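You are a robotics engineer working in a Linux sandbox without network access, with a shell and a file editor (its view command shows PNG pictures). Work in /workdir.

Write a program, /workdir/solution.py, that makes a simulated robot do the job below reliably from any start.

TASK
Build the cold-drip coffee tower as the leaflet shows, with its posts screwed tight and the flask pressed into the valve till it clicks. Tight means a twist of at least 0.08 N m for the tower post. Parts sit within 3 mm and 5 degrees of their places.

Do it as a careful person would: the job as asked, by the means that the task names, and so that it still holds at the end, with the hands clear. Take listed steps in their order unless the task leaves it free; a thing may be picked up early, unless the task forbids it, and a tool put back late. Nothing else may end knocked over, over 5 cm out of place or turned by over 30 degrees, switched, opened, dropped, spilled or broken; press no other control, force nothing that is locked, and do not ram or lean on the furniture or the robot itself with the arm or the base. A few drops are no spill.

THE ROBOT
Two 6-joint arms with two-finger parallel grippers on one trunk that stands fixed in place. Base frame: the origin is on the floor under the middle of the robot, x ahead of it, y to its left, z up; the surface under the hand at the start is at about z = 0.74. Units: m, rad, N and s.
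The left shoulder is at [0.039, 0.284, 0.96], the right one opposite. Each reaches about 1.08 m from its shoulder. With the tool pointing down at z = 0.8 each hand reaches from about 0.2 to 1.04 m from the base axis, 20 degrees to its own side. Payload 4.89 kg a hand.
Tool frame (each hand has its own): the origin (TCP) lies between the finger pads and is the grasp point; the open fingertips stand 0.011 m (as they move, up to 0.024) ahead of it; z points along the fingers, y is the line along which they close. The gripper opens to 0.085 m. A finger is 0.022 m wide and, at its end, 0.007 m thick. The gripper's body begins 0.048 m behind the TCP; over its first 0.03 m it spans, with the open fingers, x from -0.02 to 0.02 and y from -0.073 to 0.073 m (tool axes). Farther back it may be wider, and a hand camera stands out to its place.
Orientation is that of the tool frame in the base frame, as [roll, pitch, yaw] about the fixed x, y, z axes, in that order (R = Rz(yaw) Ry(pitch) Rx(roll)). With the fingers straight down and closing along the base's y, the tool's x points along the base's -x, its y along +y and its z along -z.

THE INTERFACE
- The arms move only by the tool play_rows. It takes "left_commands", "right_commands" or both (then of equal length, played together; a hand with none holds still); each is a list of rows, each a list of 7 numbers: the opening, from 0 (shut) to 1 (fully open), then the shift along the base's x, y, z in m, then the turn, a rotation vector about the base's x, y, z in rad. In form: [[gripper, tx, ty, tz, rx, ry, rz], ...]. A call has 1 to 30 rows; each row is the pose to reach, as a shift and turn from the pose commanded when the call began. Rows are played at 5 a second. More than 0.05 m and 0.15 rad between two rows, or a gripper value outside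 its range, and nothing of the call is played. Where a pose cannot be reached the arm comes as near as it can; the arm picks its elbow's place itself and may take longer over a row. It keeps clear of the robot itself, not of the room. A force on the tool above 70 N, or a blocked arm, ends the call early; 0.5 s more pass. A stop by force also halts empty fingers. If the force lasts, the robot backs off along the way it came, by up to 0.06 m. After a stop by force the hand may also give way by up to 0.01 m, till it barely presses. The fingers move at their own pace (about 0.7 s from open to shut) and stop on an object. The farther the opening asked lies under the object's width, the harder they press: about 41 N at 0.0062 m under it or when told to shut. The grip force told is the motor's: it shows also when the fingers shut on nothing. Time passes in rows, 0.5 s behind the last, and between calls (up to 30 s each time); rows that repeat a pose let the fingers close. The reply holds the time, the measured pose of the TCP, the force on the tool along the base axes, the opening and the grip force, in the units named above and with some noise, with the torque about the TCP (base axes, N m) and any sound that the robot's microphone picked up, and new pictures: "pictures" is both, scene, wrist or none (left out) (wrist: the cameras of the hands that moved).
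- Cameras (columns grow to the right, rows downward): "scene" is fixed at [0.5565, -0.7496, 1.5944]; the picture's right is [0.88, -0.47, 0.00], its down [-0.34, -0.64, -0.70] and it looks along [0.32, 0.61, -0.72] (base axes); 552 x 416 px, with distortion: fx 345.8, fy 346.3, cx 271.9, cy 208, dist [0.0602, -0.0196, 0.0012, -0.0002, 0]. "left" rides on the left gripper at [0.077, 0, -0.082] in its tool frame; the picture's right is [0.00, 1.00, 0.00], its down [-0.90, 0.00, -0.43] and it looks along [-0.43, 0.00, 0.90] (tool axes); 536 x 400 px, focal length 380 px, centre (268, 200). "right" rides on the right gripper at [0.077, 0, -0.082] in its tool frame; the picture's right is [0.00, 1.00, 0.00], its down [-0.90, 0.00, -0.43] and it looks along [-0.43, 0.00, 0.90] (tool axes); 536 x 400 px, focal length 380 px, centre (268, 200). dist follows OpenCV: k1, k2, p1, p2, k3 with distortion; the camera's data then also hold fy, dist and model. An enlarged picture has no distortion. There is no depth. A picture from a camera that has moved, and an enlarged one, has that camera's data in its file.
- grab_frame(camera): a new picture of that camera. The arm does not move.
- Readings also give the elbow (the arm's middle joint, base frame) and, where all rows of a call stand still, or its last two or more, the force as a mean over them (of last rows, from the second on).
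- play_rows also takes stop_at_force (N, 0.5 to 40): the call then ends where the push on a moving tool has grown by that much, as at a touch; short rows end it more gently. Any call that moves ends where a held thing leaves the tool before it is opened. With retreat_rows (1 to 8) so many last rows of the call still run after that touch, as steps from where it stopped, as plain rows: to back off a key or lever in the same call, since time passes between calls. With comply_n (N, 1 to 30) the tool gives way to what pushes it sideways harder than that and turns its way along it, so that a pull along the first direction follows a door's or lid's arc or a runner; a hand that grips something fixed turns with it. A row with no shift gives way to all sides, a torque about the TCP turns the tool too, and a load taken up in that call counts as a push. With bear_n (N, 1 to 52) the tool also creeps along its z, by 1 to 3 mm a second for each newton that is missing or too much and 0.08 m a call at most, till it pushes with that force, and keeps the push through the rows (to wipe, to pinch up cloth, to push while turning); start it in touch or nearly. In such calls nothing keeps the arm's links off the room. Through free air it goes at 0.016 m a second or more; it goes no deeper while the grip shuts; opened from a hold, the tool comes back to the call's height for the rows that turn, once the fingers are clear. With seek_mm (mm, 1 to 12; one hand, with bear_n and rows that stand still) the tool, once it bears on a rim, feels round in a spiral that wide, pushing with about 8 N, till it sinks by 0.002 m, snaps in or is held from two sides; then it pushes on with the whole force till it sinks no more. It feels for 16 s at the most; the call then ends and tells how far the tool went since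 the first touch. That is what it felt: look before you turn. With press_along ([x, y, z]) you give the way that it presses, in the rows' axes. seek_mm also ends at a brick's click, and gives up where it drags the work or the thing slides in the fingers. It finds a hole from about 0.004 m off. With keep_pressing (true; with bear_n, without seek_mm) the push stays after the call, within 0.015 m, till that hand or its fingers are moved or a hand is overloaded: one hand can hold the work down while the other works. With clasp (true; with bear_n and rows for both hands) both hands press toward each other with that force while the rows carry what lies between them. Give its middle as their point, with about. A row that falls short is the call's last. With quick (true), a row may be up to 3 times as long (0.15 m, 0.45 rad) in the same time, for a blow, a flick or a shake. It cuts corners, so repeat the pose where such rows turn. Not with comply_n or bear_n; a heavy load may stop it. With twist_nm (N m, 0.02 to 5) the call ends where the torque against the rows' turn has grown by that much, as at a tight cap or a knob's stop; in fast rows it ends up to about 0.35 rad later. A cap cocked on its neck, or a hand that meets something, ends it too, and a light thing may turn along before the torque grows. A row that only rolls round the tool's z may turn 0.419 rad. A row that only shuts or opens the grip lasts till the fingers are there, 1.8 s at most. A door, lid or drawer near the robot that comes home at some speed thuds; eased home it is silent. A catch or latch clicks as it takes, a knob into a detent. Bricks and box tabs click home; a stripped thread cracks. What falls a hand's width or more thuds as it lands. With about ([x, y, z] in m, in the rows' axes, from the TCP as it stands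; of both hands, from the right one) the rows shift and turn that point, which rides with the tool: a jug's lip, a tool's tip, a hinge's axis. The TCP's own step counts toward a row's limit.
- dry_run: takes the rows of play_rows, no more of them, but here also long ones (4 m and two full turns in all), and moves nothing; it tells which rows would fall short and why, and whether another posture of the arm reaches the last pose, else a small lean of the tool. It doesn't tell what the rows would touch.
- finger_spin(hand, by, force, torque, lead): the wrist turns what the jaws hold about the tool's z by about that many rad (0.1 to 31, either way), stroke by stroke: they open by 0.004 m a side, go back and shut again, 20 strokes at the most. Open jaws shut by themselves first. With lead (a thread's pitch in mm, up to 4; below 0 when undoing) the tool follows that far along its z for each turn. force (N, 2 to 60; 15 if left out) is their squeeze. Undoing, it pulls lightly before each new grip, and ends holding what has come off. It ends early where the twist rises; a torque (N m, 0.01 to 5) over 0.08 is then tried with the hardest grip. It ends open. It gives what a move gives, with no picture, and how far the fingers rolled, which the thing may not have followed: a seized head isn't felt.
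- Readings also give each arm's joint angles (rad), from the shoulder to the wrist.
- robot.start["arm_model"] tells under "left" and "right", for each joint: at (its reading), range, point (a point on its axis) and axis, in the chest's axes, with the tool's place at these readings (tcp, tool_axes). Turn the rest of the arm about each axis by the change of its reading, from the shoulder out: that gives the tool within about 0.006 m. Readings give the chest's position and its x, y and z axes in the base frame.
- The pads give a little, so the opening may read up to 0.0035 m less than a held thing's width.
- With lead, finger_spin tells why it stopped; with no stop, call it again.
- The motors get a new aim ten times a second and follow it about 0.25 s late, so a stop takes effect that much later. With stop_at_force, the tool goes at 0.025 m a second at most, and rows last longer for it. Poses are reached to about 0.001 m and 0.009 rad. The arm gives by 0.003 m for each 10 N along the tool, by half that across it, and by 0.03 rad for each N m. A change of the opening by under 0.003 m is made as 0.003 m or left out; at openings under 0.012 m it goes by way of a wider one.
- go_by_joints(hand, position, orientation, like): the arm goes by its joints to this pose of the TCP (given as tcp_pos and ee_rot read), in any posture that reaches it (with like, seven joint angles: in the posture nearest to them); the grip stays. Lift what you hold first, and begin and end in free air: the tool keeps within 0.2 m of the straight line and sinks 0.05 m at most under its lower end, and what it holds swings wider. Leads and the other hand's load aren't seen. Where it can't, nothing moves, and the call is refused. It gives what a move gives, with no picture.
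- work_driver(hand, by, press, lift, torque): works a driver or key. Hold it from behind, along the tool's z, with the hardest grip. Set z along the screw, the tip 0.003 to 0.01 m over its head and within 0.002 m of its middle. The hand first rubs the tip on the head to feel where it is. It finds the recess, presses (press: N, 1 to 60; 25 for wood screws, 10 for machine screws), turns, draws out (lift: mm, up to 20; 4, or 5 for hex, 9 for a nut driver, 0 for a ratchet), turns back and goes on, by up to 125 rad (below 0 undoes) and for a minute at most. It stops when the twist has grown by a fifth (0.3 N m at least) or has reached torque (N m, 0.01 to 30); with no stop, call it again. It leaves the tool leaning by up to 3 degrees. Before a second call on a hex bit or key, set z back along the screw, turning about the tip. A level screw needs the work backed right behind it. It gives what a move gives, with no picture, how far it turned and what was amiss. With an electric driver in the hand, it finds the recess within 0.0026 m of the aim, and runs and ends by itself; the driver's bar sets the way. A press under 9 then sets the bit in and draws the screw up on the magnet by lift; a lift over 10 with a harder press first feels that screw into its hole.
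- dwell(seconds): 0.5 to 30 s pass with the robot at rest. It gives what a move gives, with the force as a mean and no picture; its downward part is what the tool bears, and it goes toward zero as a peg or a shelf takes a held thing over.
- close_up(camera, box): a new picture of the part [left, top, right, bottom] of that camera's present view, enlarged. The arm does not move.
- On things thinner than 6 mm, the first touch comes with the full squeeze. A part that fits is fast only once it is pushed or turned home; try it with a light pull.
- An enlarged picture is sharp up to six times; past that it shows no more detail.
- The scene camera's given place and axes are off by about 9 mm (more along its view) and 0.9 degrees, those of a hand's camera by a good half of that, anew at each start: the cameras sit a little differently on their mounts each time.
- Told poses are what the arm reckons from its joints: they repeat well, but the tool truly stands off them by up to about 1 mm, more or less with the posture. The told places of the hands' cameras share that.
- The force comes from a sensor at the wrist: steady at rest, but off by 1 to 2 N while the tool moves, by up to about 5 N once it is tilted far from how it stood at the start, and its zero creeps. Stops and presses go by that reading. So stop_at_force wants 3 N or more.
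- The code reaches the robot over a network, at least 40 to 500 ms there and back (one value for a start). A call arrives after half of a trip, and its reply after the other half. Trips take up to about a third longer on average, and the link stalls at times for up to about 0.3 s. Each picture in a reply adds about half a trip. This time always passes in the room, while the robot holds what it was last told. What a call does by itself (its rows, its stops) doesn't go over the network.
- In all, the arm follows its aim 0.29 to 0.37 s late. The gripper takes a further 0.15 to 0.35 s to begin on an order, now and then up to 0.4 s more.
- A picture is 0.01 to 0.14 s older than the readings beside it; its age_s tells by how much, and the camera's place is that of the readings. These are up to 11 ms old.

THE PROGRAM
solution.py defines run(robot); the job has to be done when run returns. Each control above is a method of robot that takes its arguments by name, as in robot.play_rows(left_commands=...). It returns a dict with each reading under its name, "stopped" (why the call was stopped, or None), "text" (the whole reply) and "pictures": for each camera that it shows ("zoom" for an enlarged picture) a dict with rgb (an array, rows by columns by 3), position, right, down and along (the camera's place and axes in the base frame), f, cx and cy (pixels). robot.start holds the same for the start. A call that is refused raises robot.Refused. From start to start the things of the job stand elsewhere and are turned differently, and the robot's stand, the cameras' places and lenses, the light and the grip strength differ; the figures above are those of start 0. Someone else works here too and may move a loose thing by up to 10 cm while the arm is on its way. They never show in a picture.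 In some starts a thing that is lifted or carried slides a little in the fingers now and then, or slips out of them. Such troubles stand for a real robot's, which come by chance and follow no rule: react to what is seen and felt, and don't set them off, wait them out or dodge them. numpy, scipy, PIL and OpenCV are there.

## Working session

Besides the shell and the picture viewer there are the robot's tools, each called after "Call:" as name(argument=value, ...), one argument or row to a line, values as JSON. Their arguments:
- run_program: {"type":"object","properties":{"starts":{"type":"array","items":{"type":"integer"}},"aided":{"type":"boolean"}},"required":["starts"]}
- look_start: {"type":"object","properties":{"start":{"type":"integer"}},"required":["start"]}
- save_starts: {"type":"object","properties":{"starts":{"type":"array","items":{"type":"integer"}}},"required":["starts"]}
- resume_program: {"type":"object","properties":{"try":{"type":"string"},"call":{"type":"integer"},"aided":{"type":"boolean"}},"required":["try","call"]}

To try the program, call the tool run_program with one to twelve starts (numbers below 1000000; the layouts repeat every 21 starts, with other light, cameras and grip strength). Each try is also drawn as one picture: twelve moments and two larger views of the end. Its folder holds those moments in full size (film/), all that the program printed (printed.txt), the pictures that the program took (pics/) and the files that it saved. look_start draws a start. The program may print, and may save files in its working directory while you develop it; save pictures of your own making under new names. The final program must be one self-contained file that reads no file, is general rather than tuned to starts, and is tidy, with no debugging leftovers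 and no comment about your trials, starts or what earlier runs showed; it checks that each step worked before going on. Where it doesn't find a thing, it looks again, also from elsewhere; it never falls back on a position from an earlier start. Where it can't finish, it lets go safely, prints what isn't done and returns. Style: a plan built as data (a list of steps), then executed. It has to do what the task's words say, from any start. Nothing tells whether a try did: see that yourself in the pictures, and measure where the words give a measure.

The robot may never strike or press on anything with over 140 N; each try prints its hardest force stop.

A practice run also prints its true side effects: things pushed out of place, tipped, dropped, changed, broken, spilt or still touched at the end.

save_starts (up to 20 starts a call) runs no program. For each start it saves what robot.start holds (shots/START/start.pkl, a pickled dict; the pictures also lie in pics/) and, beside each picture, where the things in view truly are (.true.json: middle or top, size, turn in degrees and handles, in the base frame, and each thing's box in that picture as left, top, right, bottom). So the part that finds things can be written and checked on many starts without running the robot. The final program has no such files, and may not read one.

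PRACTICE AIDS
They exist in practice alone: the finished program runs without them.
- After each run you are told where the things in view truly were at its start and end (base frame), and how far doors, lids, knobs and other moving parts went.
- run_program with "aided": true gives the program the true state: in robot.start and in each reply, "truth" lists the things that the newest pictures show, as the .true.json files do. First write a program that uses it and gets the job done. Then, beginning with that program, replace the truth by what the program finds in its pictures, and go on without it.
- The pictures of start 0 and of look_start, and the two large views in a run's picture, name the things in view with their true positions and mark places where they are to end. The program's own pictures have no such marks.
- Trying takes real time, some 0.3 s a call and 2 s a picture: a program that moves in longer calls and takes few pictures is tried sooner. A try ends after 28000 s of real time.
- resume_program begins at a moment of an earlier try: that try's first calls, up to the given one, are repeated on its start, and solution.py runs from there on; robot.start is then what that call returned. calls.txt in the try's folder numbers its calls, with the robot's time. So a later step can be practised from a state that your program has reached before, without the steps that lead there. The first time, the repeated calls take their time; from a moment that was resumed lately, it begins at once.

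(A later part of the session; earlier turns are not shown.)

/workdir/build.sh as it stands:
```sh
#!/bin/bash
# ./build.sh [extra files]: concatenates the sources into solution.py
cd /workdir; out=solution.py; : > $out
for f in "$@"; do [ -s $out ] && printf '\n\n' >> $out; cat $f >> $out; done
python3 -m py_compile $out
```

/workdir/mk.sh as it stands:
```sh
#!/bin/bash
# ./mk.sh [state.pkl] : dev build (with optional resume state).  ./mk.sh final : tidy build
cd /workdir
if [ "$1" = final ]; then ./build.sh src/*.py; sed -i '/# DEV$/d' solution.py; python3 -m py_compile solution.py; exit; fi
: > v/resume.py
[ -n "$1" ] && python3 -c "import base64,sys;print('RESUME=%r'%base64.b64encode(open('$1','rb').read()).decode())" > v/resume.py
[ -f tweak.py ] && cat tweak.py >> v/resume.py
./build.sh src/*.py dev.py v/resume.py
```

```bash
cd /workdir; cp v/tweak31.py tweak.py; ./mk.sh; cp -r src v/src_031; python3 -m py_compile solution.py; wc solution.py; df -h . | tail -1
```

```text
  2396  14278 124801 solution.py
/dev/vda        252G  4.2G   77G   6% /
```

Call:
run_program(
  starts=[35,21,24,26,28,30,32,33,31,36],
  aided=true,
)

```text
start 35: the program ran to its end; ended at 1640 s after 583 calls; force stops 0; side effects: none; picture: runs/031_start35/film.png
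truly, at the start (base frame, m): weighted tower base middle [0.944, 0.017, 0.752], turned -91.0 degrees; brass finial middle [0.657, 0.001, 0.751], turned 58.0 degrees; brass finial middle [0.635, -0.176, 0.751], turned -134.0 degrees; brass finial middle [0.884, -0.132, 0.751], turned -29.0 degrees; large cup holder middle [0.649, 0.232, 0.747], turned -92.0 degrees; small cup holder middle [0.684, 0.441, 0.747], turned 124.0 degrees; glass carafe middle [0.696, 0.083, 0.79], turned -90.0 degrees; china funnel middle [0.674, -0.083, 0.751], turned 111.0 degrees; grounds cup middle [0.726, -0.171, 0.789], turned 93.0 degrees; drip spreader middle [0.956, -0.285, 0.762], turned 165.0 degrees; drip valve middle [0.661, -0.296, 0.766], turned -43.0 degrees; flask lid middle [0.852, -0.218, 0.75], turned 79.0 degrees; tower post middle [0.874, 0.391, 0.894], turned -104.0 degrees; tower post middle [0.861, 0.337, 0.894], turned -104.0 degrees; tower post middle [0.847, 0.284, 0.894], turned -104.0 degrees; water flask middle [0.771, -0.419, 0.808], turned -121.0 degrees
truly, at the end (base frame, m): weighted tower base middle [0.7, -0.022, 0.752], turned -93.0 degrees; brass finial middle [0.66, -0.084, 1.053], turned 50.0 degrees; brass finial middle [0.774, -0.027, 1.053], turned -135.0 degrees; brass finial middle [0.667, 0.044, 1.053], turned -11.0 degrees; large cup holder middle [0.719, -0.023, 0.899], turned -93.0 degrees; small cup holder middle [0.69, -0.038, 1.034], turned 147.0 degrees; glass carafe middle [0.701, -0.022, 0.808], turned -98.0 degrees; china funnel middle [0.701, -0.023, 0.861], turned 116.0 degrees; grounds cup middle [0.701, -0.022, 0.937], turned 104.0 degrees; drip spreader middle [0.701, -0.022, 0.983], turned -174.0 degrees; drip valve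 middle [0.701, -0.022, 1.043], turned -20.0 degrees; flask lid middle [0.701, -0.022, 1.176], turned 93.0 degrees; tower post middle [0.66, -0.084, 0.905], turned -141.0 degrees; tower post middle [0.667, 0.044, 0.905], turned -129.0 degrees; tower post middle [0.774, -0.026, 0.905], turned -6.0 degrees; water flask middle [0.701, -0.022, 1.112], turned -85.0 degrees
set the base in its place: the spreader is not where it was
stand the first post in its hole: the post slipped out of the fingers
put the valve in the small holder: the fingers did not close on the valve

start 21: the program ran to its end; ended at 1532 s after 571 calls; force stops 0; side effects: none; picture: runs/031_start21/film.png
truly, at the start (base frame, m): weighted tower base middle [0.758, 0.096, 0.752], turned -92.0 degrees; brass finial middle [0.671, -0.321, 0.751], turned -32.0 degrees; brass finial middle [0.793, -0.136, 0.751], turned 18.0 degrees; brass finial middle [0.901, 0.075, 0.751], turned 0.0 degrees; large cup holder middle [0.686, 0.316, 0.747], turned 14.0 degrees; small cup holder middle [0.775, 0.582, 0.747], turned -3.0 degrees; glass carafe middle [0.679, -0.086, 0.79], turned -2.0 degrees; china funnel middle [0.641, -0.194, 0.751], turned 35.0 degrees; grounds cup middle [0.87, -0.303, 0.789], turned 173.0 degrees; drip spreader middle [0.74, -0.367, 0.762], turned -170.0 degrees; drip valve middle [0.83, -0.08, 0.766], turned 63.0 degrees; flask lid middle [0.827, -0.201, 0.75], turned 26.0 degrees; tower post middle [0.894, 0.385, 0.894], turned -110.0 degrees; tower post middle [0.874, 0.333, 0.894], turned -110.0 degrees; tower post middle [0.855, 0.282, 0.894], turned -110.0 degrees; water flask middle [0.571, -0.354, 0.781], turned -107.0 degrees
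truly, at the end (base frame, m): weighted tower base middle [0.678, 0.035, 0.752], turned -95.0 degrees; brass finial middle [0.647, 0.103, 1.053], turned 5.0 degrees; brass finial middle [0.635, -0.025, 1.053], turned 29.0 degrees; brass finial middle [0.752, 0.029, 1.053], turned -5.0 degrees; large cup holder middle [0.67, 0.052, 0.899], turned 25.0 degrees; small cup holder middle [0.696, 0.034, 1.034], turned -95.0 degrees; glass carafe middle [0.678, 0.035, 0.808], turned 4.0 degrees; china funnel middle [0.677, 0.035, 0.861], turned 51.0 degrees; grounds cup middle [0.678, 0.035, 0.937], turned -159.0 degrees; drip spreader middle [0.677, 0.036, 0.983], turned -135.0 degrees; drip valve middle [0.678, 0.036, 1.043], turned 75.0 degrees; flask lid middle [0.678, 0.036, 1.176], turned 44.0 degrees; tower post middle [0.752, 0.029, 0.905], turned -134.0 degrees; tower post middle [0.635, -0.025, 0.905], turned -135.0 degrees; tower post middle [0.647, 0.103, 0.905], turned -118.0 degrees; water flask middle [0.678, 0.036, 1.112], turned -114.0 degrees
set the base in its place: the spreader is not where it was
slide the large holder down the posts: the large holder slipped out of the fingers

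start 24: the program ran to its end; ended at 1584 s after 579 calls; force stops 0; side effects: none; picture: runs/031_start24/film.png
truly, at the start (base frame, m): weighted tower base middle [0.93, 0.122, 0.752], turned -111.0 degrees; brass finial middle [0.609, 0.153, 0.751], turned 78.0 degrees; brass finial middle [0.749, 0.143, 0.751], turned -78.0 degrees; brass finial middle [0.579, -0.109, 0.751], turned 84.0 degrees; large cup holder middle [0.683, 0.337, 0.747], turned -117.0 degrees; small cup holder middle [0.676, 0.579, 0.747], turned 49.0 degrees; glass carafe middle [0.734, -0.096, 0.79], turned 54.0 degrees; china funnel middle [0.638, -0.314, 0.751], turned 11.0 degrees; grounds cup middle [0.763, -0.21, 0.789], turned 174.0 degrees; drip spreader middle [0.676, 0.103, 0.762], turned -149.0 degrees; drip valve middle [0.862, -0.068, 0.766], turned 25.0 degrees; flask lid middle [0.893, -0.314, 0.75], turned 155.0 degrees; tower post middle [0.874, 0.485, 0.894], turned -98.0 degrees; tower post middle [0.866, 0.43, 0.894], turned -98.0 degrees; tower post middle [0.858, 0.376, 0.894], turned -98.0 degrees; water flask middle [0.761, -0.37, 0.783], turned 76.0 degrees
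truly, at the end (base frame, m): weighted tower base middle [0.704, -0.052, 0.752], turned -115.0 degrees; brass finial middle [0.771, -0.083, 1.053], turned 67.0 degrees; brass finial middle [0.697, 0.022, 1.053], turned -140.0 degrees; brass finial middle [0.643, -0.094, 1.053], turned 87.0 degrees; large cup holder middle [0.721, -0.06, 0.899], turned -115.0 degrees; small cup holder middle [0.702, -0.033, 1.034], turned 5.0 degrees; glass carafe middle [0.704, -0.051, 0.808], turned 58.0 degrees; china funnel middle [0.704, -0.051, 0.861], turned 29.0 degrees; grounds cup middle [0.704, -0.052, 0.937], turned -173.0 degrees; drip spreader middle [0.703, -0.052, 0.983], turned -149.0 degrees; drip valve middle [0.703, -0.052, 1.043], turned 29.0 degrees; flask lid middle [0.703, -0.052, 1.176], turned 180.0 degrees; tower post middle [0.697, 0.022, 0.905], turned -136.0 degrees; tower post middle [0.771, -0.083, 0.905], turned -146.0 degrees; tower post middle [0.643, -0.094, 0.905], turned -131.0 degrees; water flask middle [0.703, -0.052, 1.112], turned 158.0 degrees
stand the first post in its hole: induced
press the flask into the valve till it clicks: the tower is not where it was
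put the lid on the flask: induced

start 26: the program ran to its end; ended at 1519 s after 557 calls; force stops 0; side effects: none; picture: runs/031_start26/film.png
truly, at the start (base frame, m): weighted tower base middle [0.786, 0.068, 0.752], turned -176.0 degrees; brass finial middle [0.612, 0.092, 0.751], turned -19.0 degrees; brass finial middle [0.611, -0.047, 0.751], turned -163.0 degrees; brass finial middle [0.949, -0.395, 0.751], turned 131.0 degrees; large cup holder middle [0.699, 0.27, 0.747], turned -90.0 degrees; small cup holder middle [0.754, 0.509, 0.747], turned -30.0 degrees; glass carafe middle [0.635, -0.144, 0.79], turned 30.0 degrees; china funnel middle [0.612, -0.332, 0.751], turned 35.0 degrees; grounds cup middle [0.763, -0.099, 0.789], turned -8.0 degrees; drip spreader middle [0.842, -0.187, 0.762], turned -177.0 degrees; drip valve middle [0.691, -0.249, 0.766], turned -30.0 degrees; flask lid middle [0.864, -0.092, 0.75], turned -25.0 degrees; tower post middle [0.852, 0.351, 0.894], turned -65.0 degrees; tower post middle [0.875, 0.301, 0.894], turned -65.0 degrees; tower post middle [0.898, 0.251, 0.894], turned -65.0 degrees; water flask middle [0.725, -0.338, 0.808], turned -93.0 degrees
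truly, at the end (base frame, m): weighted tower base middle [0.679, 0.034, 0.752], turned -179.0 degrees; brass finial middle [0.614, 0.07, 1.053], turned -21.0 degrees; brass finial middle [0.742, 0.072, 1.053], turned -157.0 degrees; brass finial middle [0.681, -0.04, 1.053], turned 159.0 degrees; large cup holder middle [0.695, 0.043, 0.899], turned -59.0 degrees; small cup holder middle [0.695, 0.044, 1.034], turned -59.0 degrees; glass carafe middle [0.679, 0.033, 0.808], turned 44.0 degrees; china funnel middle [0.679, 0.034, 0.861], turned 75.0 degrees; grounds cup middle [0.679, 0.033, 0.937], turned 5.0 degrees; drip spreader middle [0.678, 0.033, 0.983], turned -159.0 degrees; drip valve middle [0.679, 0.034, 1.043], turned -7.0 degrees; flask lid middle [0.679, 0.034, 1.176], turned -15.0 degrees; tower post middle [0.614, 0.07, 0.905], turned -90.0 degrees; tower post middle [0.742, 0.072, 0.905], turned -83.0 degrees; tower post middle [0.681, -0.04, 0.905], turned -86.0 degrees; water flask middle [0.679, 0.034, 1.112], turned -63.0 degrees

start 28: the program ran to its end; ended at 1451 s after 545 calls; force stops 0; side effects: none; picture: runs/031_start28/film.png
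truly, at the start (base frame, m): weighted tower base middle [0.847, 0.012, 0.752], turned 103.0 degrees; brass finial middle [0.875, -0.288, 0.751], turned -130.0 degrees; brass finial middle [0.879, -0.235, 0.751], turned 73.0 degrees; brass finial middle [0.912, -0.146, 0.751], turned -146.0 degrees; large cup holder middle [0.632, 0.117, 0.747], turned 87.0 degrees; small cup holder middle [0.696, 0.339, 0.747], turned 132.0 degrees; glass carafe middle [0.655, -0.131, 0.79], turned -143.0 degrees; china funnel middle [0.642, -0.253, 0.751], turned 56.0 degrees; grounds cup middle [0.638, -0.352, 0.789], turned 114.0 degrees; drip spreader middle [0.764, -0.163, 0.762], turned -145.0 degrees; drip valve middle [0.653, -0.473, 0.766], turned -140.0 degrees; flask lid middle [0.896, -0.427, 0.75], turned -30.0 degrees; tower post middle [0.864, 0.357, 0.894], turned -72.0 degrees; tower post middle [0.88, 0.304, 0.894], turned -72.0 degrees; tower post middle [0.897, 0.252, 0.894], turned -72.0 degrees; water flask middle [0.739, -0.379, 0.808], turned -88.0 degrees
truly, at the end (base frame, m): weighted tower base middle [0.681, 0.03, 0.752], turned 104.0 degrees; brass finial middle [0.732, -0.023, 1.053], turned -109.0 degrees; brass finial middle [0.701, 0.101, 1.053], turned 98.0 degrees; brass finial middle [0.609, 0.012, 1.053], turned -129.0 degrees; large cup holder middle [0.663, 0.025, 0.899], turned 104.0 degrees; small cup holder middle [0.663, 0.025, 1.034], turned 104.0 degrees; glass carafe middle [0.681, 0.03, 0.808], turned -136.0 degrees; china funnel middle [0.681, 0.03, 0.861], turned 73.0 degrees; grounds cup middle [0.681, 0.03, 0.937], turned 148.0 degrees; drip spreader middle [0.681, 0.029, 0.983], turned -128.0 degrees; drip valve middle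 [0.681, 0.03, 1.043], turned -97.0 degrees; flask lid middle [0.681, 0.03, 1.176], turned 3.0 degrees; tower post middle [0.609, 0.012, 0.905], turned -102.0 degrees; tower post middle [0.701, 0.101, 0.905], turned -89.0 degrees; tower post middle [0.732, -0.023, 0.905], turned -90.0 degrees; water flask middle [0.681, 0.03, 1.112], turned -53.0 degrees

start 30: the program ran to its end; ended at 1499 s after 486 calls; force stops 0; side effects: none; picture: runs/031_start30/film.png
truly, at the start (base frame, m): weighted tower base middle [0.761, 0.125, 0.752], turned -86.0 degrees; brass finial middle [0.611, 0.003, 0.751], turned 37.0 degrees; brass finial middle [0.926, 0.1, 0.751], turned -169.0 degrees; brass finial middle [0.605, -0.29, 0.751], turned -53.0 degrees; large cup holder middle [0.771, 0.346, 0.747], turned 11.0 degrees; small cup holder middle [0.697, 0.553, 0.747], turned 39.0 degrees; glass carafe middle [0.708, -0.384, 0.79], turned 153.0 degrees; china funnel middle [0.634, -0.075, 0.751], turned -44.0 degrees; grounds cup middle [0.645, -0.206, 0.789], turned -16.0 degrees; drip spreader middle [0.925, -0.19, 0.762], turned -89.0 degrees; drip valve middle [0.831, -0.313, 0.766], turned -16.0 degrees; flask lid middle [0.734, -0.052, 0.75], turned -178.0 degrees; tower post middle [0.916, 0.457, 0.894], turned -80.0 degrees; tower post middle [0.926, 0.402, 0.894], turned -80.0 degrees; tower post middle [0.936, 0.348, 0.894], turned -80.0 degrees; water flask middle [0.891, 0.014, 0.781], turned 117.0 degrees
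truly, at the end (base frame, m): weighted tower base middle [0.657, 0.074, 0.752], turned -87.0 degrees; brass finial middle [0.617, 0.137, 1.053], turned 54.0 degrees; brass finial middle [0.623, 0.009, 1.053], turned 179.0 degrees; brass finial middle [0.731, 0.078, 1.053], turned -30.0 degrees; large cup holder middle [0.647, 0.09, 0.899], turned 32.0 degrees; small cup holder middle [0.647, 0.09, 1.034], turned 33.0 degrees; glass carafe middle [0.657, 0.074, 0.808], turned -168.0 degrees; china funnel middle [0.657, 0.074, 0.861], turned -34.0 degrees; grounds cup middle [0.657, 0.074, 0.937], turned 6.0 degrees; drip spreader middle [0.657, 0.075, 0.983], turned -65.0 degrees; drip valve middle [0.657, 0.075, 1.043], turned 15.0 degrees; flask lid middle [0.657, 0.074, 1.176], turned -169.0 degrees; tower post middle [0.623, 0.009, 0.905], turned -114.0 degrees; tower post middle [0.617, 0.137, 0.905], turned -97.0 degrees; tower post middle [0.731, 0.078, 0.905], turned -88.0 degrees; water flask middle [0.657, 0.075, 1.112], turned 139.0 degrees

start 32: the program ran to its end; ended at 1625 s after 586 calls; force stops 0; side effects: none; picture: runs/031_start32/film.png
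truly, at the start (base frame, m): weighted tower base middle [0.868, 0.009, 0.752], turned 87.0 degrees; brass finial middle [0.658, -0.468, 0.751], turned -73.0 degrees; brass finial middle [0.72, -0.114, 0.751], turned 134.0 degrees; brass finial middle [0.702, -0.056, 0.751], turned -78.0 degrees; large cup holder middle [0.662, 0.253, 0.747], turned -102.0 degrees; small cup holder middle [0.749, 0.487, 0.747], turned -4.0 degrees; glass carafe middle [0.61, -0.097, 0.79], turned 144.0 degrees; china funnel middle [0.63, -0.24, 0.751], turned 109.0 degrees; grounds cup middle [0.911, -0.379, 0.789], turned 134.0 degrees; drip spreader middle [0.726, -0.268, 0.762], turned 161.0 degrees; drip valve middle [0.87, -0.198, 0.766], turned 142.0 degrees; flask lid middle [0.889, -0.285, 0.75], turned -177.0 degrees; tower post middle [0.941, 0.318, 0.894], turned -117.0 degrees; tower post middle [0.916, 0.269, 0.894], turned -117.0 degrees; tower post middle [0.892, 0.22, 0.894], turned -117.0 degrees; water flask middle [0.726, -0.373, 0.808], turned -83.0 degrees
truly, at the end (base frame, m): weighted tower base middle [0.662, 0.057, 0.752], turned 84.0 degrees; brass finial middle [0.658, -0.468, 0.751], turned -73.0 degrees; brass finial middle [0.72, -0.114, 0.751], turned 134.0 degrees; brass finial middle [0.775, -0.169, 0.751], turned -90.0 degrees; large cup holder middle [0.67, 0.041, 0.899], turned -156.0 degrees; small cup holder middle [0.749, 0.487, 0.747], turned -4.0 degrees; glass carafe middle [0.662, 0.058, 0.808], turned 155.0 degrees; china funnel middle [0.661, 0.058, 0.861], turned 134.0 degrees; drip valve middle [0.87, -0.198, 0.766], turned 142.0 degrees; flask lid middle [0.889, -0.285, 0.75], turned -177.0 degrees; tower post middle [0.588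, 0.065, 0.905], turned -139.0 degrees; tower post middle [0.705, 0.117, 0.905], turned -115.0 degrees; tower post middle [0.692, -0.01, 0.905], turned -134.0 degrees; water flask middle [0.726, -0.373, 0.808], turned -83.0 degrees
set the base in its place: the spreader is not where it was
lay the spreader in the cup: the spreader slipped out of the fingers
check the funnel under the cup: forced
put the small holder on the posts: no grip takes the small holder to its place
put the small holder on the posts: no grip takes the small holder to its place
put the small holder on the posts: no grip takes the small holder to its place
put the small holder on the posts: no grip takes the small holder to its place
put the small holder on the posts: no grip takes the small holder to its place
put the small holder on the posts: no grip takes the small holder to its place
put the small holder on the posts: no grip takes the small holder to its place
not done: put the small holder on the posts; cap the first post; cap the second post; cap the third post; put the valve in the small holder; check the funnel once more; press the flask into the valve till it clicks; put the lid on the flask; move the hands clear

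start 33: the program ran to its end; ended at 1528 s after 559 calls; force stops 0; side effects: none; picture: runs/031_start33/film.png
truly, at the start (base frame, m): weighted tower base middle [0.77, -0.109, 0.752], turned 3.0 degrees; brass finial middle [0.769, -0.32, 0.751], turned 177.0 degrees; brass finial middle [0.602, -0.095, 0.751], turned 94.0 degrees; brass finial middle [0.706, -0.295, 0.751], turned -71.0 degrees; large cup holder middle [0.618, 0.167, 0.747], turned 119.0 degrees; small cup holder middle [0.691, 0.375, 0.747], turned 8.0 degrees; glass carafe middle [0.597, -0.022, 0.79], turned -13.0 degrees; china funnel middle [0.648, -0.386, 0.751], turned -99.0 degrees; grounds cup middle [0.933, -0.475, 0.789], turned 115.0 degrees; drip spreader middle [0.921, -0.211, 0.762], turned -60.0 degrees; drip valve middle [0.825, -0.517, 0.766], turned 105.0 degrees; flask lid middle [0.658, -0.543, 0.75], turned 168.0 degrees; tower post middle [0.898, 0.275, 0.894], turned -118.0 degrees; tower post middle [0.872, 0.226, 0.894], turned -118.0 degrees; tower post middle [0.846, 0.178, 0.894], turned -118.0 degrees; water flask middle [0.588, -0.242, 0.781], turned -111.0 degrees
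truly, at the end (base frame, m): weighted tower base middle [0.707, -0.009, 0.752], turned 6.0 degrees; brass finial middle [0.647, -0.052, 1.053], turned -161.0 degrees; brass finial middle [0.775, -0.039, 1.053], turned 55.0 degrees; brass finial middle [0.7, 0.065, 1.053], turned -28.0 degrees; large cup holder middle [0.692, -0.02, 0.899], turned 126.0 degrees; small cup holder middle [0.706, 0.01, 1.034], turned 6.0 degrees; glass carafe middle [0.707, -0.009, 0.808], turned -7.0 degrees; china funnel middle [0.708, -0.01, 0.861], turned -60.0 degrees; grounds cup middle [0.707, -0.01, 0.937], turned 149.0 degrees; drip spreader middle [0.707, -0.009, 0.983], turned -44.0 degrees; drip valve middle [0.708, -0.009, 1.043], turned 143.0 degrees; flask lid middle [0.707, -0.008, 1.176], turned -145.0 degrees; tower post middle [0.775, -0.039, 0.905], turned -138.0 degrees; tower post middle [0.647, -0.052, 0.905], turned -125.0 degrees; tower post middle [0.7, 0.065, 0.905], turned -126.0 degrees; water flask middle [0.708, -0.009, 1.112], turned -167.0 degrees
put the funnel on the carafe: the fingers did not close on the funnel
cap the first post: induced
press the flask into the valve till it clicks: induced

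start 31: the program ran to its end; ended at 1586 s after 530 calls; force stops 0; side effects: none; picture: runs/031_start31/film.png
truly, at the start (base frame, m): weighted tower base middle [0.878, -0.029, 0.752], turned -6.0 degrees; brass finial middle [0.745, -0.139, 0.751], turned -47.0 degrees; brass finial middle [0.739, -0.451, 0.751], turned -3.0 degrees; brass finial middle [0.717, -0.015, 0.751], turned 105.0 degrees; large cup holder middle [0.693, 0.173, 0.747], turned -93.0 degrees; small cup holder middle [0.695, 0.44, 0.747], turned -69.0 degrees; glass carafe middle [0.636, -0.316, 0.79], turned 149.0 degrees; china funnel middle [0.875, -0.23, 0.751], turned -89.0 degrees; grounds cup middle [0.672, -0.183, 0.789], turned 26.0 degrees; drip spreader middle [0.893, -0.384, 0.762], turned 32.0 degrees; drip valve middle [0.593, -0.17, 0.766], turned -59.0 degrees; flask lid middle [0.662, -0.437, 0.75], turned -154.0 degrees; tower post middle [0.862, 0.366, 0.894], turned -65.0 degrees; tower post middle [0.885, 0.316, 0.894], turned -65.0 degrees; tower post middle [0.909, 0.266, 0.894], turned -65.0 degrees; water flask middle [0.779, -0.338, 0.808], turned -104.0 degrees
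truly, at the end (base frame, m): weighted tower base middle [0.705, -0.007, 0.752], turned -3.0 degrees; brass finial middle [0.767, -0.048, 1.053], turned -39.0 degrees; brass finial middle [0.709, 0.067, 1.053], turned 21.0 degrees; brass finial middle [0.639, -0.04, 1.053], turned 104.0 degrees; large cup holder middle [0.721, -0.018, 0.899], turned -123.0 degrees; small cup holder middle [0.72, -0.018, 1.034], turned -123.0 degrees; glass carafe middle [0.706, -0.007, 0.808], turned 173.0 degrees; china funnel middle [0.705, -0.007, 0.861], turned -70.0 degrees; grounds cup middle [0.705, -0.008, 0.937], turned 38.0 degrees; drip spreader middle [0.705, -0.008, 0.983], turned 61.0 degrees; drip valve middle [0.705, -0.008, 1.043], turned -43.0 degrees; flask lid middle [0.705, -0.008, 1.176], turned -131.0 degrees; tower post middle [0.767, -0.048, 0.905], turned -93.0 degrees; tower post middle [0.639, -0.04, 0.905], turned -96.0 degrees; tower post middle [0.709, 0.067, 0.905], turned -78.0 degrees; water flask middle [0.705, -0.008, 1.112], turned -79.0 degrees
set the base in its place: the spreader is not where it was
put the lid on the flask: the lid slipped out of the fingers

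start 36: the program ran to its end; ended at 1611 s after 559 calls; force stops 0; side effects: none; picture: runs/031_start36/film.png
truly, at the start (base frame, m): weighted tower base middle [0.723, -0.133, 0.752], turned 177.0 degrees; brass finial middle [0.805, 0.006, 0.751], turned -129.0 degrees; brass finial middle [0.89, -0.466, 0.751], turned -6.0 degrees; brass finial middle [0.701, -0.621, 0.751], turned -103.0 degrees; large cup holder middle [0.674, 0.161, 0.747], turned -96.0 degrees; small cup holder middle [0.664, 0.373, 0.747], turned 13.0 degrees; glass carafe middle [0.941, -0.239, 0.79], turned -96.0 degrees; china funnel middle [0.691, -0.362, 0.751], turned 16.0 degrees; grounds cup middle [0.624, -0.486, 0.789], turned 6.0 degrees; drip spreader middle [0.969, -0.07, 0.762], turned -122.0 degrees; drip valve middle [0.725, -0.453, 0.766], turned 97.0 degrees; flask lid middle [0.711, -0.534, 0.75], turned 75.0 degrees; tower post middle [0.865, 0.262, 0.894], turned -60.0 degrees; tower post middle [0.892, 0.214, 0.894], turned -60.0 degrees; tower post middle [0.92, 0.166, 0.894], turned -60.0 degrees; water flask middle [0.847, -0.352, 0.808], turned -78.0 degrees
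truly, at the end (base frame, m): weighted tower base middle [0.671, -0.081, 0.752], turned 179.0 degrees; brass finial middle [0.608, -0.043, 1.053], turned -137.0 degrees; brass finial middle [0.736, -0.046, 1.053], turned 24.0 degrees; brass finial middle [0.669, -0.155, 1.053], turned -62.0 degrees; large cup holder middle [0.687, -0.072, 0.899], turned -61.0 degrees; small cup holder middle [0.687, -0.072, 1.034], turned -61.0 degrees; glass carafe middle [0.671, -0.081, 0.808], turned -77.0 degrees; china funnel middle [0.67, -0.081, 0.861], turned 42.0 degrees; grounds cup middle [0.671, -0.08, 0.937], turned 40.0 degrees; drip spreader middle [0.671, -0.081, 0.983], turned -120.0 degrees; drip valve middle [0.671, -0.081, 1.043], turned 139.0 degrees; flask lid middle [0.672, -0.081, 1.176], turned 117.0 degrees; tower post middle [0.608, -0.043, 0.905], turned -86.0 degrees; tower post middle [0.736, -0.046, 0.905], turned -76.0 degrees; tower post middle [0.67, -0.155, 0.905], turned -87.0 degrees; water flask middle [0.671, -0.081, 1.112], turned -58.0 degrees
set the base in its place: the fingers met something on their way to the carafe
put the cup in the large holder: induced
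put the valve in the small holder: induced
```

```bash
cd /workdir; rm tweak.py; grep -n -E "TROUBLE|gone|== step|take|set down|inspect|found again" runs/031_start32/log.txt | sed -n 1,200p | cut -c1-170 | tail -75; ls runs/031_start32/state*
```

```text
3:0/0 == step 0 find the parts t 0.00 cpu 1 MB 101
5:47/20 == step 1 set the base in its place t 136.70 cpu 35 MB 288
7:47/20 take finial right tilt 0.00 under
8:50/21 gone: spreader
10:51/22 TROUBLE the spreader is not where it was 
11:51/22 == step 1 set the base in its place t 176.40 cpu 45 MB 288
13:61/27 found again spreader [0.726 -0.268 0.762] tilt 0.00 moved 0.22
15:61/27 take finial right tilt 12.00 over
22:75/31 set down finial [0.775 -0.170 0.740] 0.00 [-0.1 0.3 -0.0]
26:88/34 == step 2 stand the first post in its hole t 293.50 cpu 85 MB 288
27:88/34 take post left tilt 25.00 over
50:127/42 == step 3 screw the first post tight t 369.60 cpu 87 MB 288
55:134/43 == step 4 stand the second post in its hole t 467.90 cpu 88 MB 288
56:134/43 take post left tilt 25.00 over
70:157/49 == step 5 screw the second post tight t 510.00 cpu 91 MB 288
74:164/50 == step 6 stand the third post in its hole t 607.50 cpu 92 MB 288
75:164/50 take post left tilt 25.00 over
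89:188/56 == step 7 screw the third post tight t 657.60 cpu 95 MB 288
93:194/57 == step 8 put the carafe in the recess t 750.40 cpu 96 MB 288
94:194/57 take carafe right tilt 0.00 under
112:223/63 == step 9 put the funnel on the carafe t 816.00 cpu 102 MB 288
113:223/63 take funnel right tilt 0.00 under
132:249/69 == step 10 slide the large holder down the posts t 871.50 cpu 105 MB 288
133:249/69 take large holder left tilt 25.00 under
150:278/74 == step 11 put the cup in the large holder t 935.00 cpu 108 MB 288
151:278/74 take cup right tilt 0.00 under
166:304/79 == step 12 lay the spreader in the cup t 992.20 cpu 111 MB 288
167:304/79 take spreader right tilt 0.00 under
172:313/82 TROUBLE the spreader slipped out of the fingers 
173:313/82 == step 12 lay the spreader in the cup t 1011.60 cpu 113 MB 288
174:323/87 found again spreader [0.690 -0.182 0.762] tilt 0.00 moved 0.47
176:323/87 take spreader right tilt 12.00 over
190:345/92 == step 13 check the funnel under the cup t 1074.30 cpu 120 MB 288
191:349/94 inspect 0.82 22 0.74 21 moved 2.33
192:349/94 TROUBLE forced 
193:349/94 == step 9 put the funnel on the carafe t 1083.00 cpu 120 MB 288
194:349/94 take spreader left tilt 0.00 under
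201:364/98 set down spreader [0.745 0.235 0.740] 0.00 [-0.4 -0.4 0.3]
202:366/98 take cup left tilt 0.00 under
209:380/102 set down cup [0.640 0.265 0.740] 0.00 [0.1 0.3 0.1]
210:382/102 take large holder right tilt 25.00 under
217:400/106 set down large holder [0.670 -0.230 0.740] 0.00 [-0.4 -0.1 -0.0]
218:414/111 found again funnel [0.662 0.057 0.861] tilt 0.57 moved 0.80
220:414/111 take funnel left tilt 0.00 under
239:443/117 == step 10 slide the large holder down the posts t 1318.60 cpu 136 MB 288
240:443/117 take large holder right tilt 25.00 under
258:474/122 == step 11 put the cup in the large holder t 1383.90 cpu 138 MB 288
259:474/122 take cup left tilt 0.00 under
274:499/127 == step 12 lay the spreader in the cup t 1437.30 cpu 141 MB 288
275:499/127 take spreader left tilt 0.00 under
289:521/132 == step 13 check the funnel under the cup t 1479.90 cpu 144 MB 288
290:525/134 inspect 0.37 39 0.40 36 moved 5.12
291:525/134 == step 14 put the small holder on the posts t 1489.50 cpu 145 MB 288
292:525/134 TROUBLE no grip takes the small holder to its place 
293:525/134 == step 14 put the small holder on the posts t 1489.50 cpu 146 MB 288
294:535/139 found again small holder [0.747 0.469 0.747] tilt 0.00 moved 0.13
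296:535/139 TROUBLE no grip takes the small holder to its place 
297:535/139 == step 14 put the small holder on the posts t 1511.20 cpu 149 MB 288
298:545/144 found again small holder [0.747 0.469 0.747] tilt 0.00 moved 0.31
300:545/144 TROUBLE no grip takes the small holder to its place 
301:545/144 == step 14 put the small holder on the posts t 1533.40 cpu 153 MB 288
302:555/149 found again small holder [0.747 0.469 0.747] tilt 0.00 moved 1.15
304:555/149 TROUBLE no grip takes the small holder to its place 
305:555/149 == step 14 put the small holder on the posts t 1555.60 cpu 156 MB 288
306:565/154 found again small holder [0.747 0.469 0.747] tilt 0.00 moved 0.27
308:565/154 TROUBLE no grip takes the small holder to its place 
309:565/154 == step 14 put the small holder on the posts t 1576.60 cpu 160 MB 288
310:575/159 found again small holder [0.747 0.469 0.747] tilt 0.00 moved 0.26
312:575/159 TROUBLE no grip takes the small holder to its place 
313:575/159 == step 14 put the small holder on the posts t 1598.30 cpu 162 MB 288
314:585/164 found again small holder [0.747 0.468 0.747] tilt 0.00 moved 0.47
316:585/164 TROUBLE no grip takes the small holder to its place 
runs/031_start32/state00_0.pkl
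runs/031_start32/state01_47.pkl
runs/031_start32/state01_51.pkl
runs/031_start32/state02_88.pkl
runs/031_start32/state03_127.pkl
runs/031_start32/state04_134.pkl
runs/031_start32/state05_157.pkl
runs/031_start32/state06_164.pkl
runs/031_start32/state07_188.pkl
runs/031_start32/state08_194.pkl
runs/031_start32/state09_223.pkl
runs/031_start32/state09_349.pkl
runs/031_start32/state10_249.pkl
runs/031_start32/state10_443.pkl
runs/031_start32/state11_278.pkl
runs/031_start32/state11_474.pkl
runs/031_start32/state12_304.pkl
runs/031_start32/state12_313.pkl
runs/031_start32/state12_499.pkl
runs/031_start32/state13_345.pkl
runs/031_start32/state13_521.pkl
runs/031_start32/state14_525.pkl
runs/031_start32/state14_535.pkl
runs/031_start32/state14_545.pkl
runs/031_start32/state14_555.pkl
runs/031_start32/state14_565.pkl
runs/031_start32/state14_575.pkl
```

```bash
cd /workdir; for s in 35 21 24 26 28 30 33 31 36; do echo "-- $s"; grep -E "TROUBLE|gone|inspect|tweak|SLID" runs/031_start$s/log.txt | cut -c1-150; done
```

```text
-- 35
0/0 tweak False False
65/25 gone: spreader
66/26 TROUBLE the spreader is not where it was 
128/45 TROUBLE the post slipped out of the fingers 
269/82 gone: finial
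306/93   hold 0.92 SLID 3.26 tilt 1.96
375/106 inspect 0.52 27 0.68 25 moved 1.99
481/128 TROUBLE the fingers did not close on the valve 
518/140 inspect 0.75 26 0.76 25 moved 1.81
529/144   hold 0.59 SLID 1.51 tilt 0.19
-- 21
0/0 tweak True False
50/21 gone: spreader
51/22 TROUBLE the spreader is not where it was 
243/70 TROUBLE the large holder slipped out of the fingers 
388/93 inspect 0.53 35 0.65 34 moved 2.90
509/120 inspect 0.72 23 0.71 24 moved 1.37
-- 24
0/0 tweak False False
105/34 TROUBLE induced 
346/89 inspect 0.62 25 0.67 21 moved 6.25
427/108   hold 0.74 SLID 6.80 tilt 0.11
469/117 inspect 0.59 25 0.61 19 moved 7.87
480/121 TROUBLE the tower is not where it was 
545/133 TROUBLE induced 
-- 26
0/0 tweak True False
366/81 inspect 0.59 42 0.70 46 moved 2.14
489/108 inspect 0.60 30 0.65 27 moved 2.55
-- 28
0/0 tweak True False
348/77 inspect 0.53 31 0.64 27 moved 4.12
477/105 inspect 0.53 29 0.83 24 moved 2.81
-- 30
0/0 tweak False False
299/77 inspect 0.64 42 0.68 39 moved 3.13
422/104 inspect 0.71 41 0.80 38 moved 2.32
-- 33
0/0 tweak False False
203/56 TROUBLE the fingers did not close on the funnel 
328/84 inspect 0.58 37 0.67 28 moved 1.99
369/92 TROUBLE induced 
472/119 inspect 0.59 37 0.70 27 moved 3.33
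485/122 TROUBLE induced 
505/131   hold 0.51 SLID 1.94 tilt 1.11
-- 31
0/0 tweak False False
65/25 gone: spreader
66/26 TROUBLE the spreader is not where it was 
190/59   hold 0.53 SLID 6.23 tilt 0.41
314/85 inspect 0.67 27 0.70 30 moved 1.21
446/113 inspect 0.64 36 0.68 38 moved 2.01
496/121 TROUBLE the lid slipped out of the fingers 
-- 36
0/0 tweak False False
54/22 TROUBLE the fingers met something on their way to the carafe 
288/75 TROUBLE induced 
350/92 inspect 0.77 24 0.79 24 moved 3.90
433/111   hold 0.93 SLID 2.11 tilt 1.35
458/115 TROUBLE induced 
496/127 inspect 0.62 27 0.64 30 moved 2.03
545/137   hold 0.70 SLID 0.89 tilt 1.48
```

```bash
cd /workdir; cat src/g_grips.py src/f_bench.py
```

```text
# ---------------------------------------------------------------- choosing grips and places

TILTS = np.radians([0, 12, 25, 35, 45, 55, 65, 75, 90])
FROM_BELOW = np.radians([105, 115, 125, 135])
TIPPING = np.radians(60)
TAKING_PLAY, LEAVING_PLAY = 0.016, 0.009
STANDOFF, LONGEST_LEVER = 0.08, 0.08


@dataclass(eq=False)
class Grip:
    """The tool's pose in the part's frame, and the part's width between the pads."""
    tool: Pose
    width: float
    cost: float
    as_planned: bool = True


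def grip_in(kind, zone, tilt, flip):
    """The pads' corners stay above the zone's floor, and off the table when the part lies or is upside down."""
    along, across = abs(np.cos(tilt)), abs(np.sin(tilt))
    bite = 10 if tilt < 0.9 else np.clip((zone.width / 2 - 2.5 - 11 * along) / across, 3, 10)
    corner = bite * along + 11 * across
    height = kind.height / MM - 2.5 - corner if tilt in FROM_BELOW else zone.floor + corner
    R = pitched(tilt) @ FINGERS_DOWN @ yawed(flip)
    tool = Pose(np.array([zone.out, 0, height]) * MM + (bite * MM - fingertip(zone.width * MM)) * R[:, 2], R)
    return Grip(tool, zone.width * MM, kind.zones.index(zone) / 2 + abs(tilt) * (0.6 if flip else 1.2) + (10 - bite) / 5)


@cache
def grips(kind):
    """Grips that lean about the line of the jaws, with the camera under or over the hand, the best first."""
    tilts = np.r_[TILTS, -TILTS[1:4] if kind.sides else [] if kind is POST else FROM_BELOW]
    return sorted((grip_in(kind, zone, tilt, flip) for zone in kind.zones for tilt in tilts
                   for flip in ((0, np.pi) if tilt or kind.sides else (0,))), key=lambda grip: grip.cost)


def awkwardness(space, lines):
    """For each tool pose of some stacks that are passed in turn: more for little room or reach, infinite for none."""
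    slack = np.min([joint_slack(posture(space.side, tools)[0]) for tools in lines], 0)
    cost = np.where(slack > 0.06, 6 * np.maximum(0.35 - slack, 0) + 0.05 / (0.5 + slack.clip(0)), np.inf)
    for tools in lines:
        left = np.flatnonzero(cost < np.inf)
        gaps = space.clearance(tools[left])
        cost[left] += np.where(gaps > 0.001, 3 * np.maximum(1 - gaps / 0.018, 0) ** 2 / len(lines), np.inf)
    return cost


class Stop:
    """A pose at which a part is to be taken or left, among the things that stand on the bench by then."""

    def __init__(self, bench, thing, pose, taking, sink=0.0):
        self.kind, self.pose, self.taking, self.sink = thing.kind, pose, taking, sink
        self.others, self.own = bench.drums(thing), Thing(thing.kind, pose).drums()
        self.ceiling, self.shunned, self.known = bench.ceiling(pose.place(thing.kind.middle)), bench.shunned, {}

    def rise(self, grip):
        """How far off the hand begins to come in, and ends going out."""
        return max(STANDOFF, self.sink + 0.045, self.ceiling - (self.pose @ grip.tool).p[2])

    def away(self, tools):
        """The side on which the empty hand comes or goes: from behind to take a part, but from above among the posts."""
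        return -tools.axis if self.taking and self.ceiling == TABLE else UP

    def lift(self, grip):
        """How far above this pose the part is carried: no higher than clears what it stands on or in."""
        if not self.sink and self.ceiling == TABLE:
            for lift in (0.032, 0.055):
                if depth_outside(self.pose.shifted(lift * UP).place(self.kind.points), self.others).min() > 0.015:
                    return lift
        return self.rise(grip)

    def options(self, side, grip):
        """The part's poses here as it is turned about its axis, with this grip's cost and the wrist's roll for each."""
        if (side, grip) not in self.known:
            poses = self.pose.spun(np.linspace(0, 2 * np.pi, self.kind.sides or 120, endpoint=False))
            tools, rise = poses @ grip.tool, self.rise(grip)
            play = TAKING_PLAY if self.taking else LEAVING_PLAY
            spheres = hand_spheres(grip.width + play, play)
            steps = np.linspace(0, rise, 2 + int(rise / 0.03))
            space = Space(side, self.others, padded(spheres, 0.004 if self.sink else 0.002))
            cost = awkwardness(space, [tools.shifted(step * UP) for step in steps])
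            cost[norm((tools.p - self.pose.place(self.kind.middle))[:, :2], axis=1) > LONGEST_LEVER] = np.inf
            cost += 6 * np.abs(tools.R[:, 2, 1])
            left = np.flatnonzero((cost < np.inf) & grip.as_planned)
            cost[left] += awkwardness(Space(side, np.vstack([self.others, self.own]), spheres),
                                      [tools[left].shifted(step * self.away(tools[left])) for step in steps])
            self.known[side, grip] = poses, cost / 2, wrist_roll(side, tools)
        return self.known[side, grip]


@dataclass
class Move:
    """The part's pose at the start is turned about its axis to suit the grip."""
    side: str
    grip: Grip
    pose: Pose
    start: Stop
    end: Stop
    cost: float


def wrist_roll(side, tools):
    return np.nan_to_num(posture(side, tools)[0][:, 5])


def rolling_cost(angles):
    return 0.03 * np.abs(angles) + 0.3 * np.maximum(np.abs(angles) - 2, 0)


def plan_move(start, end):
    """The best arm and grip for taking a part from one stop to the other, or None."""
    best, least = None, np.inf
    for grip, side in product(grips(start.kind), SIDES):
        cost = grip.cost + start.shunned[side, grip]
        if cost < least and cost + end.options(side, grip)[1].min() < least:
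            (poses, taking, rolls), (_, leaving, later_rolls) = start.options(side, grip), end.options(side, grip)
            costs = cost + taking + (leaving + rolling_cost(rolls[:, None] - later_rolls)).min(1)
            if costs.min() < least:
                best, least = Move(side, grip, poses[costs.argmin()], start, end, costs.min()), costs.min()
    return best


def leaving_tilt(thing):
    """How a part is left on the table. One that is upside down is left leaning, from where it drops onto its foot."""
    return thing.kind.leans[0] if thing.kind.leans else TIPPING if thing.pose.tilt > 2.4 else 0


def free_spots(bench, thing, site, tilt):
    """Poses on the table for a part, clear of the other things and of the base's way to its site, near ones first."""
    base, rest = bench.all(BASE)[0], thing.kind.resting(tilt)
    rest = rest.shifted(-rest.place(thing.kind.middle) * [1, 1, 0])
    radius = norm(rest.place(thing.kind.points)[:, :2], axis=1).max()
    headings = np.radians([0, 45, -45, 180, 90, -90, 135, -135] if tilt > 0.1 else [0])
    spots = GRID[::3, ::3].reshape(-1, 3)
    spots = spots[bench.margin(spots) > radius + 0.025]
    room = np.min([bench.gaps(spots, spots, other) for other in bench.present(thing)]
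                  + [norm(spots - point, axis=1) - BASE.radius - 0.02 for point in np.linspace(base.pose.p, site, 9)], 0)
    room -= radius
    far = np.min([norm((spots - shoulder(side))[:, :2], axis=1) for side in SIDES], 0)
    cost = norm(spots - thing.middle, axis=1) + 8 * np.maximum(0.055 - room, 0) + 3 * np.maximum(far - 0.8, 0)
    cost += 2 * np.maximum(0.1 - bench.margin(spots), 0)
    cost[room < 0.015] = np.inf
    for _ in range(6 if tilt > 0.1 else 20):
        if cost.min() == np.inf:
            return
        spot = spots[cost.argmin()]
        cost[norm(spots - spot, axis=1) < 0.06] = np.inf
        ahead = bearing(spot - min(map(shoulder, SIDES), key=lambda joint: norm(spot - joint)))
        yield from (Pose(spot * [1, 1, 0], yawed(ahead + heading)) @ rest for heading in headings)


def choose_site(bench):
    """Where the base is to stand: in easy reach of both arms, with few things in its way."""
    base = bench.all(BASE)[0]
    sites = GRID.reshape(-1, 3)
    sites = np.vstack([base.pose.p, sites[(np.abs(sites[:, :2] - [0.7, 0]) < [0.16, 0.22]).all(1)]])
    left, right = (norm((sites - shoulder(side))[:, :2], axis=1) for side in ('left', 'right'))
    cost = norm(sites - base.pose.p, axis=1) + 60 * (np.maximum(left - 0.79, 0) + np.maximum(right - 0.765, 0))
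    for angle in base.pose.yaw + THIRDS:
        posts = sites + HOLE_CIRCLE * MM * level(angle)
        cost += 100 * np.maximum(np.min([norm((posts - shoulder(side))[:, :2], axis=1) for side in SIDES], 0) - 0.82, 0)
    cost += 300 * np.maximum(BASE.radius + 0.01 - bench.margin(sites), 0)
    for thing in bench.present(base):
        lack = crowding(bench, thing, sites)
        cost += 600 * lack if thing.state == 'fixed' else (lack > 0) * (2.5 if thing.kind is FLASK else 0.5)
    return sites[cost.argmin()]


def crowding(bench, thing, sites):
    """By how much a thing is too near to the base's way to each site, or to the tower that is to stand there."""
    start = bench.all(BASE)[0].pose.p
    on_the_way = min(0.012, bench.gaps(start, start[None], thing)[0] - BASE.radius - 0.003)
    return np.maximum(0, BASE.radius + np.maximum(on_the_way - bench.gaps(start, sites, thing),
                                                  0.025 - bench.gaps(sites, sites, thing)))
# ---------------------------------------------------------------- what is on the table

STOCK = [BASE, FULL_RACK, LARGE_HOLDER, SMALL_HOLDER, FLASK, CARAFE, CUP, LID, FUNNEL, SPREADER, VALVE,
         FINIAL, FINIAL, FINIAL, BLOCK]
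LANDMARKS = (BASE, LARGE_HOLDER, SMALL_HOLDER, LID, FUNNEL, SPREADER, FINIAL)
GRID = np.stack(np.meshgrid(np.arange(0.4, 1.3, 0.005), np.arange(-0.95, 1.0, 0.005), [TABLE]), -1)[:, :, 0]


def stances(kind, fallen=False):
    """How a part is put out, and how else it may come to rest. The flask and the posts stand in their stands."""
    upright = kind.resting(0).shifted({FLASK: 0.0055, POST: 0.006}.get(kind, 0) * UP)
    return [upright] + [stance for stance in kind.stances if stance.tilt > 0.01 and (fallen or kind is FLASK)]


def largest_patch(cells):
    """The convex outline of the largest patch of grid cells."""
    cells = cv2.morphologyEx(cells.astype(np.uint8), cv2.MORPH_OPEN, np.ones((3, 3)))
    _, labels, stats, _ = cv2.connectedComponentsWithStats(cells)
    if len(stats) < 2:
        return np.zeros((0, 2))
    hull = cv2.convexHull(GRID[labels == 1 + stats[1:, 4].argmax()][:, :2].astype(np.float32))
    return cv2.approxPolyDP(hull, 0.006, True)[:, 0].astype(float)


def outward(polygon):
    sides = np.roll(polygon, -1, 0) - polygon
    return sides[:, ::-1] * [1, -1] / norm(sides, axis=1)[:, None]


@dataclass
class Bench:
    """The things, the table's edge, and how often each arm and grip has led to trouble in the present step."""
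    things: list = field(default_factory=list)
    edge: np.ndarray = None
    shunned: Counter = field(default_factory=Counter)

    def all(self, kind):
        return [thing for thing in self.things if thing.kind is kind]

    def present(self, *without):
        return [thing for thing in self.things if thing.state != 'lost' and thing not in without]

    def lost(self):
        return [thing for thing in self.things if thing.state == 'lost']

    def drums(self, *without):
        return np.vstack([np.zeros((0, 8))] + [thing.drums() for thing in self.present(*without) if thing.state != 'held'])

    def margin(self, points):
        """How far inside the table's edge the points are."""
        return ((self.edge * outward(self.edge)).sum(1) - points[..., :2] @ outward(self.edge).T).min(-1)

    def is_possible(self, kind, poses):
        """Which poses lie over the table, clear of the leaflet, and rest on the table or on something else."""
        middles, skin = (poses @ Pose(kind.middle)).p, poses.place(kind.skin)
        resting = np.minimum(depth_outside(skin, self.drums()), skin[..., 2] - TABLE).min(1) < 0.012
        clear = [depth_outside(middles, leaflet.drums()) > 0.015 for leaflet in self.all(LEAFLET)]
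        return np.all([resting, self.margin(middles) > 0] + clear, 0)

    def map_table(self, views):
        """Finds the table's edge, and the leaflet by its lower edge."""
        table, white = (np.array([view.sample(view.shade(colour), GRID) for view in views]) > 0.7
                        for colour in ('table', 'white'))
        self.edge = largest_patch(table.any(0))
        if len(self.edge) < 3:
            raise Trouble('the table is not in view')
        paper = (white.sum(0) > 2 * (table & ~white).sum(0)) & (self.margin(GRID) > -0.1)
        paper = largest_patch(cv2.morphologyEx(paper.astype(np.uint8), cv2.MORPH_CLOSE, np.ones((4, 4))))
        if len(paper) > 2:
            side = np.argmax(norm(np.roll(paper, -1, 0) - paper, axis=1) * (outward(paper)[:, 0] < -0.85))
            frame = Pose(np.r_[paper[side], TABLE], yawed(bearing(-outward(paper)[side])))
            back, along = frame.R[:2, :2].T @ (paper - paper[side]).T
            middle = (along[back < 0.04].min() + along[back < 0.04].max()) / 2
            self.things = [thing for thing in self.things if thing.kind is not LEAFLET]
            self.things.append(Thing(LEAFLET, frame @ Pose(np.array([0, middle, 0])), 'fixed'))

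    def missing(self):
        kinds = list(STOCK)
        for thing in self.things:
            if thing.kind not in (POST, LEAFLET):
                kinds.remove(FULL_RACK if thing.kind is RACK else thing.kind)
        return kinds

    def take_stock(self, views):
        """Adds the parts that these views show for the first time. The base tells roughly how the cameras sit."""
        for kind in self.missing():
            search = Search(kind, views, self.present())
            thing = search.best(stances(kind), self.is_possible, least=0.1 if kind is BASE else 0.3)
            if thing and kind is FULL_RACK:
                self.things += [Thing(POST, thing.pose @ Pose(place)) for place in RACK_PLACES]
                self.things.append(Thing(RACK, thing.pose, 'fixed'))
            elif thing:
                self.things.append(Thing(kind, thing.pose, 'fixed' if kind is BLOCK else 'loose'))
            if kind is BASE:
                if not thing:
                    return
                self.calibrate(views, (16, 8, 4))
                search.refit(self.things[-1], stances(BASE))

    def calibrate(self, views, reaches=(8, 4, 2)):
        """Finds how the cameras sit on their mounts, from parts that they saw in several poses of the wrist."""
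        bodies = [loose_body(thing) for thing in self.present() if thing.kind in LANDMARKS]
        fit(bodies, views, self.present(), reaches, list(dict.fromkeys(view.arm for view in views)))

    def refit(self, views):
        for thing in self.present(*self.all(LEAFLET)):
            Search(thing.kind, views, self.present(thing)).refit(thing, stances(thing.kind))

    def search(self, thing, views):
        """Looks for a part anywhere in these views, also leaning or on top of others, and tells whether it's there."""
        kind, known = thing.kind, self.present(thing)
        fallen = kind is not BASE
        tops = {round(other.pose.place(other.kind.points)[:, 2].max() - TABLE, 2)
                for other in known if other.kind.sides or other.state == 'built' and other.kind is not POST}
        others = [kind.resting(tilt) for tilt in np.linspace(0, np.pi, 19)]
        others += [stance.shifted(top * UP) for stance in kind.stances for top in tops]
        found = Search(kind, views, known, fallen).best(stances(kind, fallen), self.is_possible, others * fallen)
        if found:
            thing.pose, thing.state = found.pose, 'loose'
        return bool(found)

    def review(self, thing, views):
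        """Notes which of a fallen part's neighbours no longer fit their places."""
        for other in self.present(thing):
            ends = thing.pose.p, thing.pose.place(2 * thing.kind.middle)
            if other.state == 'loose' and self.gaps(ends[0], ends[1][None], other)[0] < 0.1:
                body = fit([loose_body(other)], views, self.present(), (8, 4, 2))
                if body.marks > 40 and body.merit < 0.35:
                    other.state = 'lost'

    def risk(self, low):
        """For a route with a load: a fall does more harm from higher up, and near the table's edge."""
        return lambda places: 1 + 20 * (places[:, 2] - low) + 20 * np.maximum(0.15 - self.margin(places), 0)

    def ceiling(self, point):
        """How high a hand has to rise from this point to be out from between the posts."""
        posts = [post for post in self.all(POST) if post.state == 'built']
        among = posts and norm((point - self.all(BASE)[0].pose.p)[:2]) < BASE.radius + 0.01
        return TABLE + 0.35 if among else TABLE

    def gaps(self, starts, ends, thing):
        """How near the thing comes, seen from above, to each of some straight lines."""
        skin = thing.pose.place(thing.kind.skin)[:, None, :2]
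        lines = (ends - starts)[..., :2]
        share = np.clip(((skin - starts[..., :2]) * lines).sum(-1) / ((lines ** 2).sum(-1) + 1e-9), 0, 1)
        return norm(skin - starts[..., :2] - share[..., None] * lines, axis=-1).min(0) - 0.003
```

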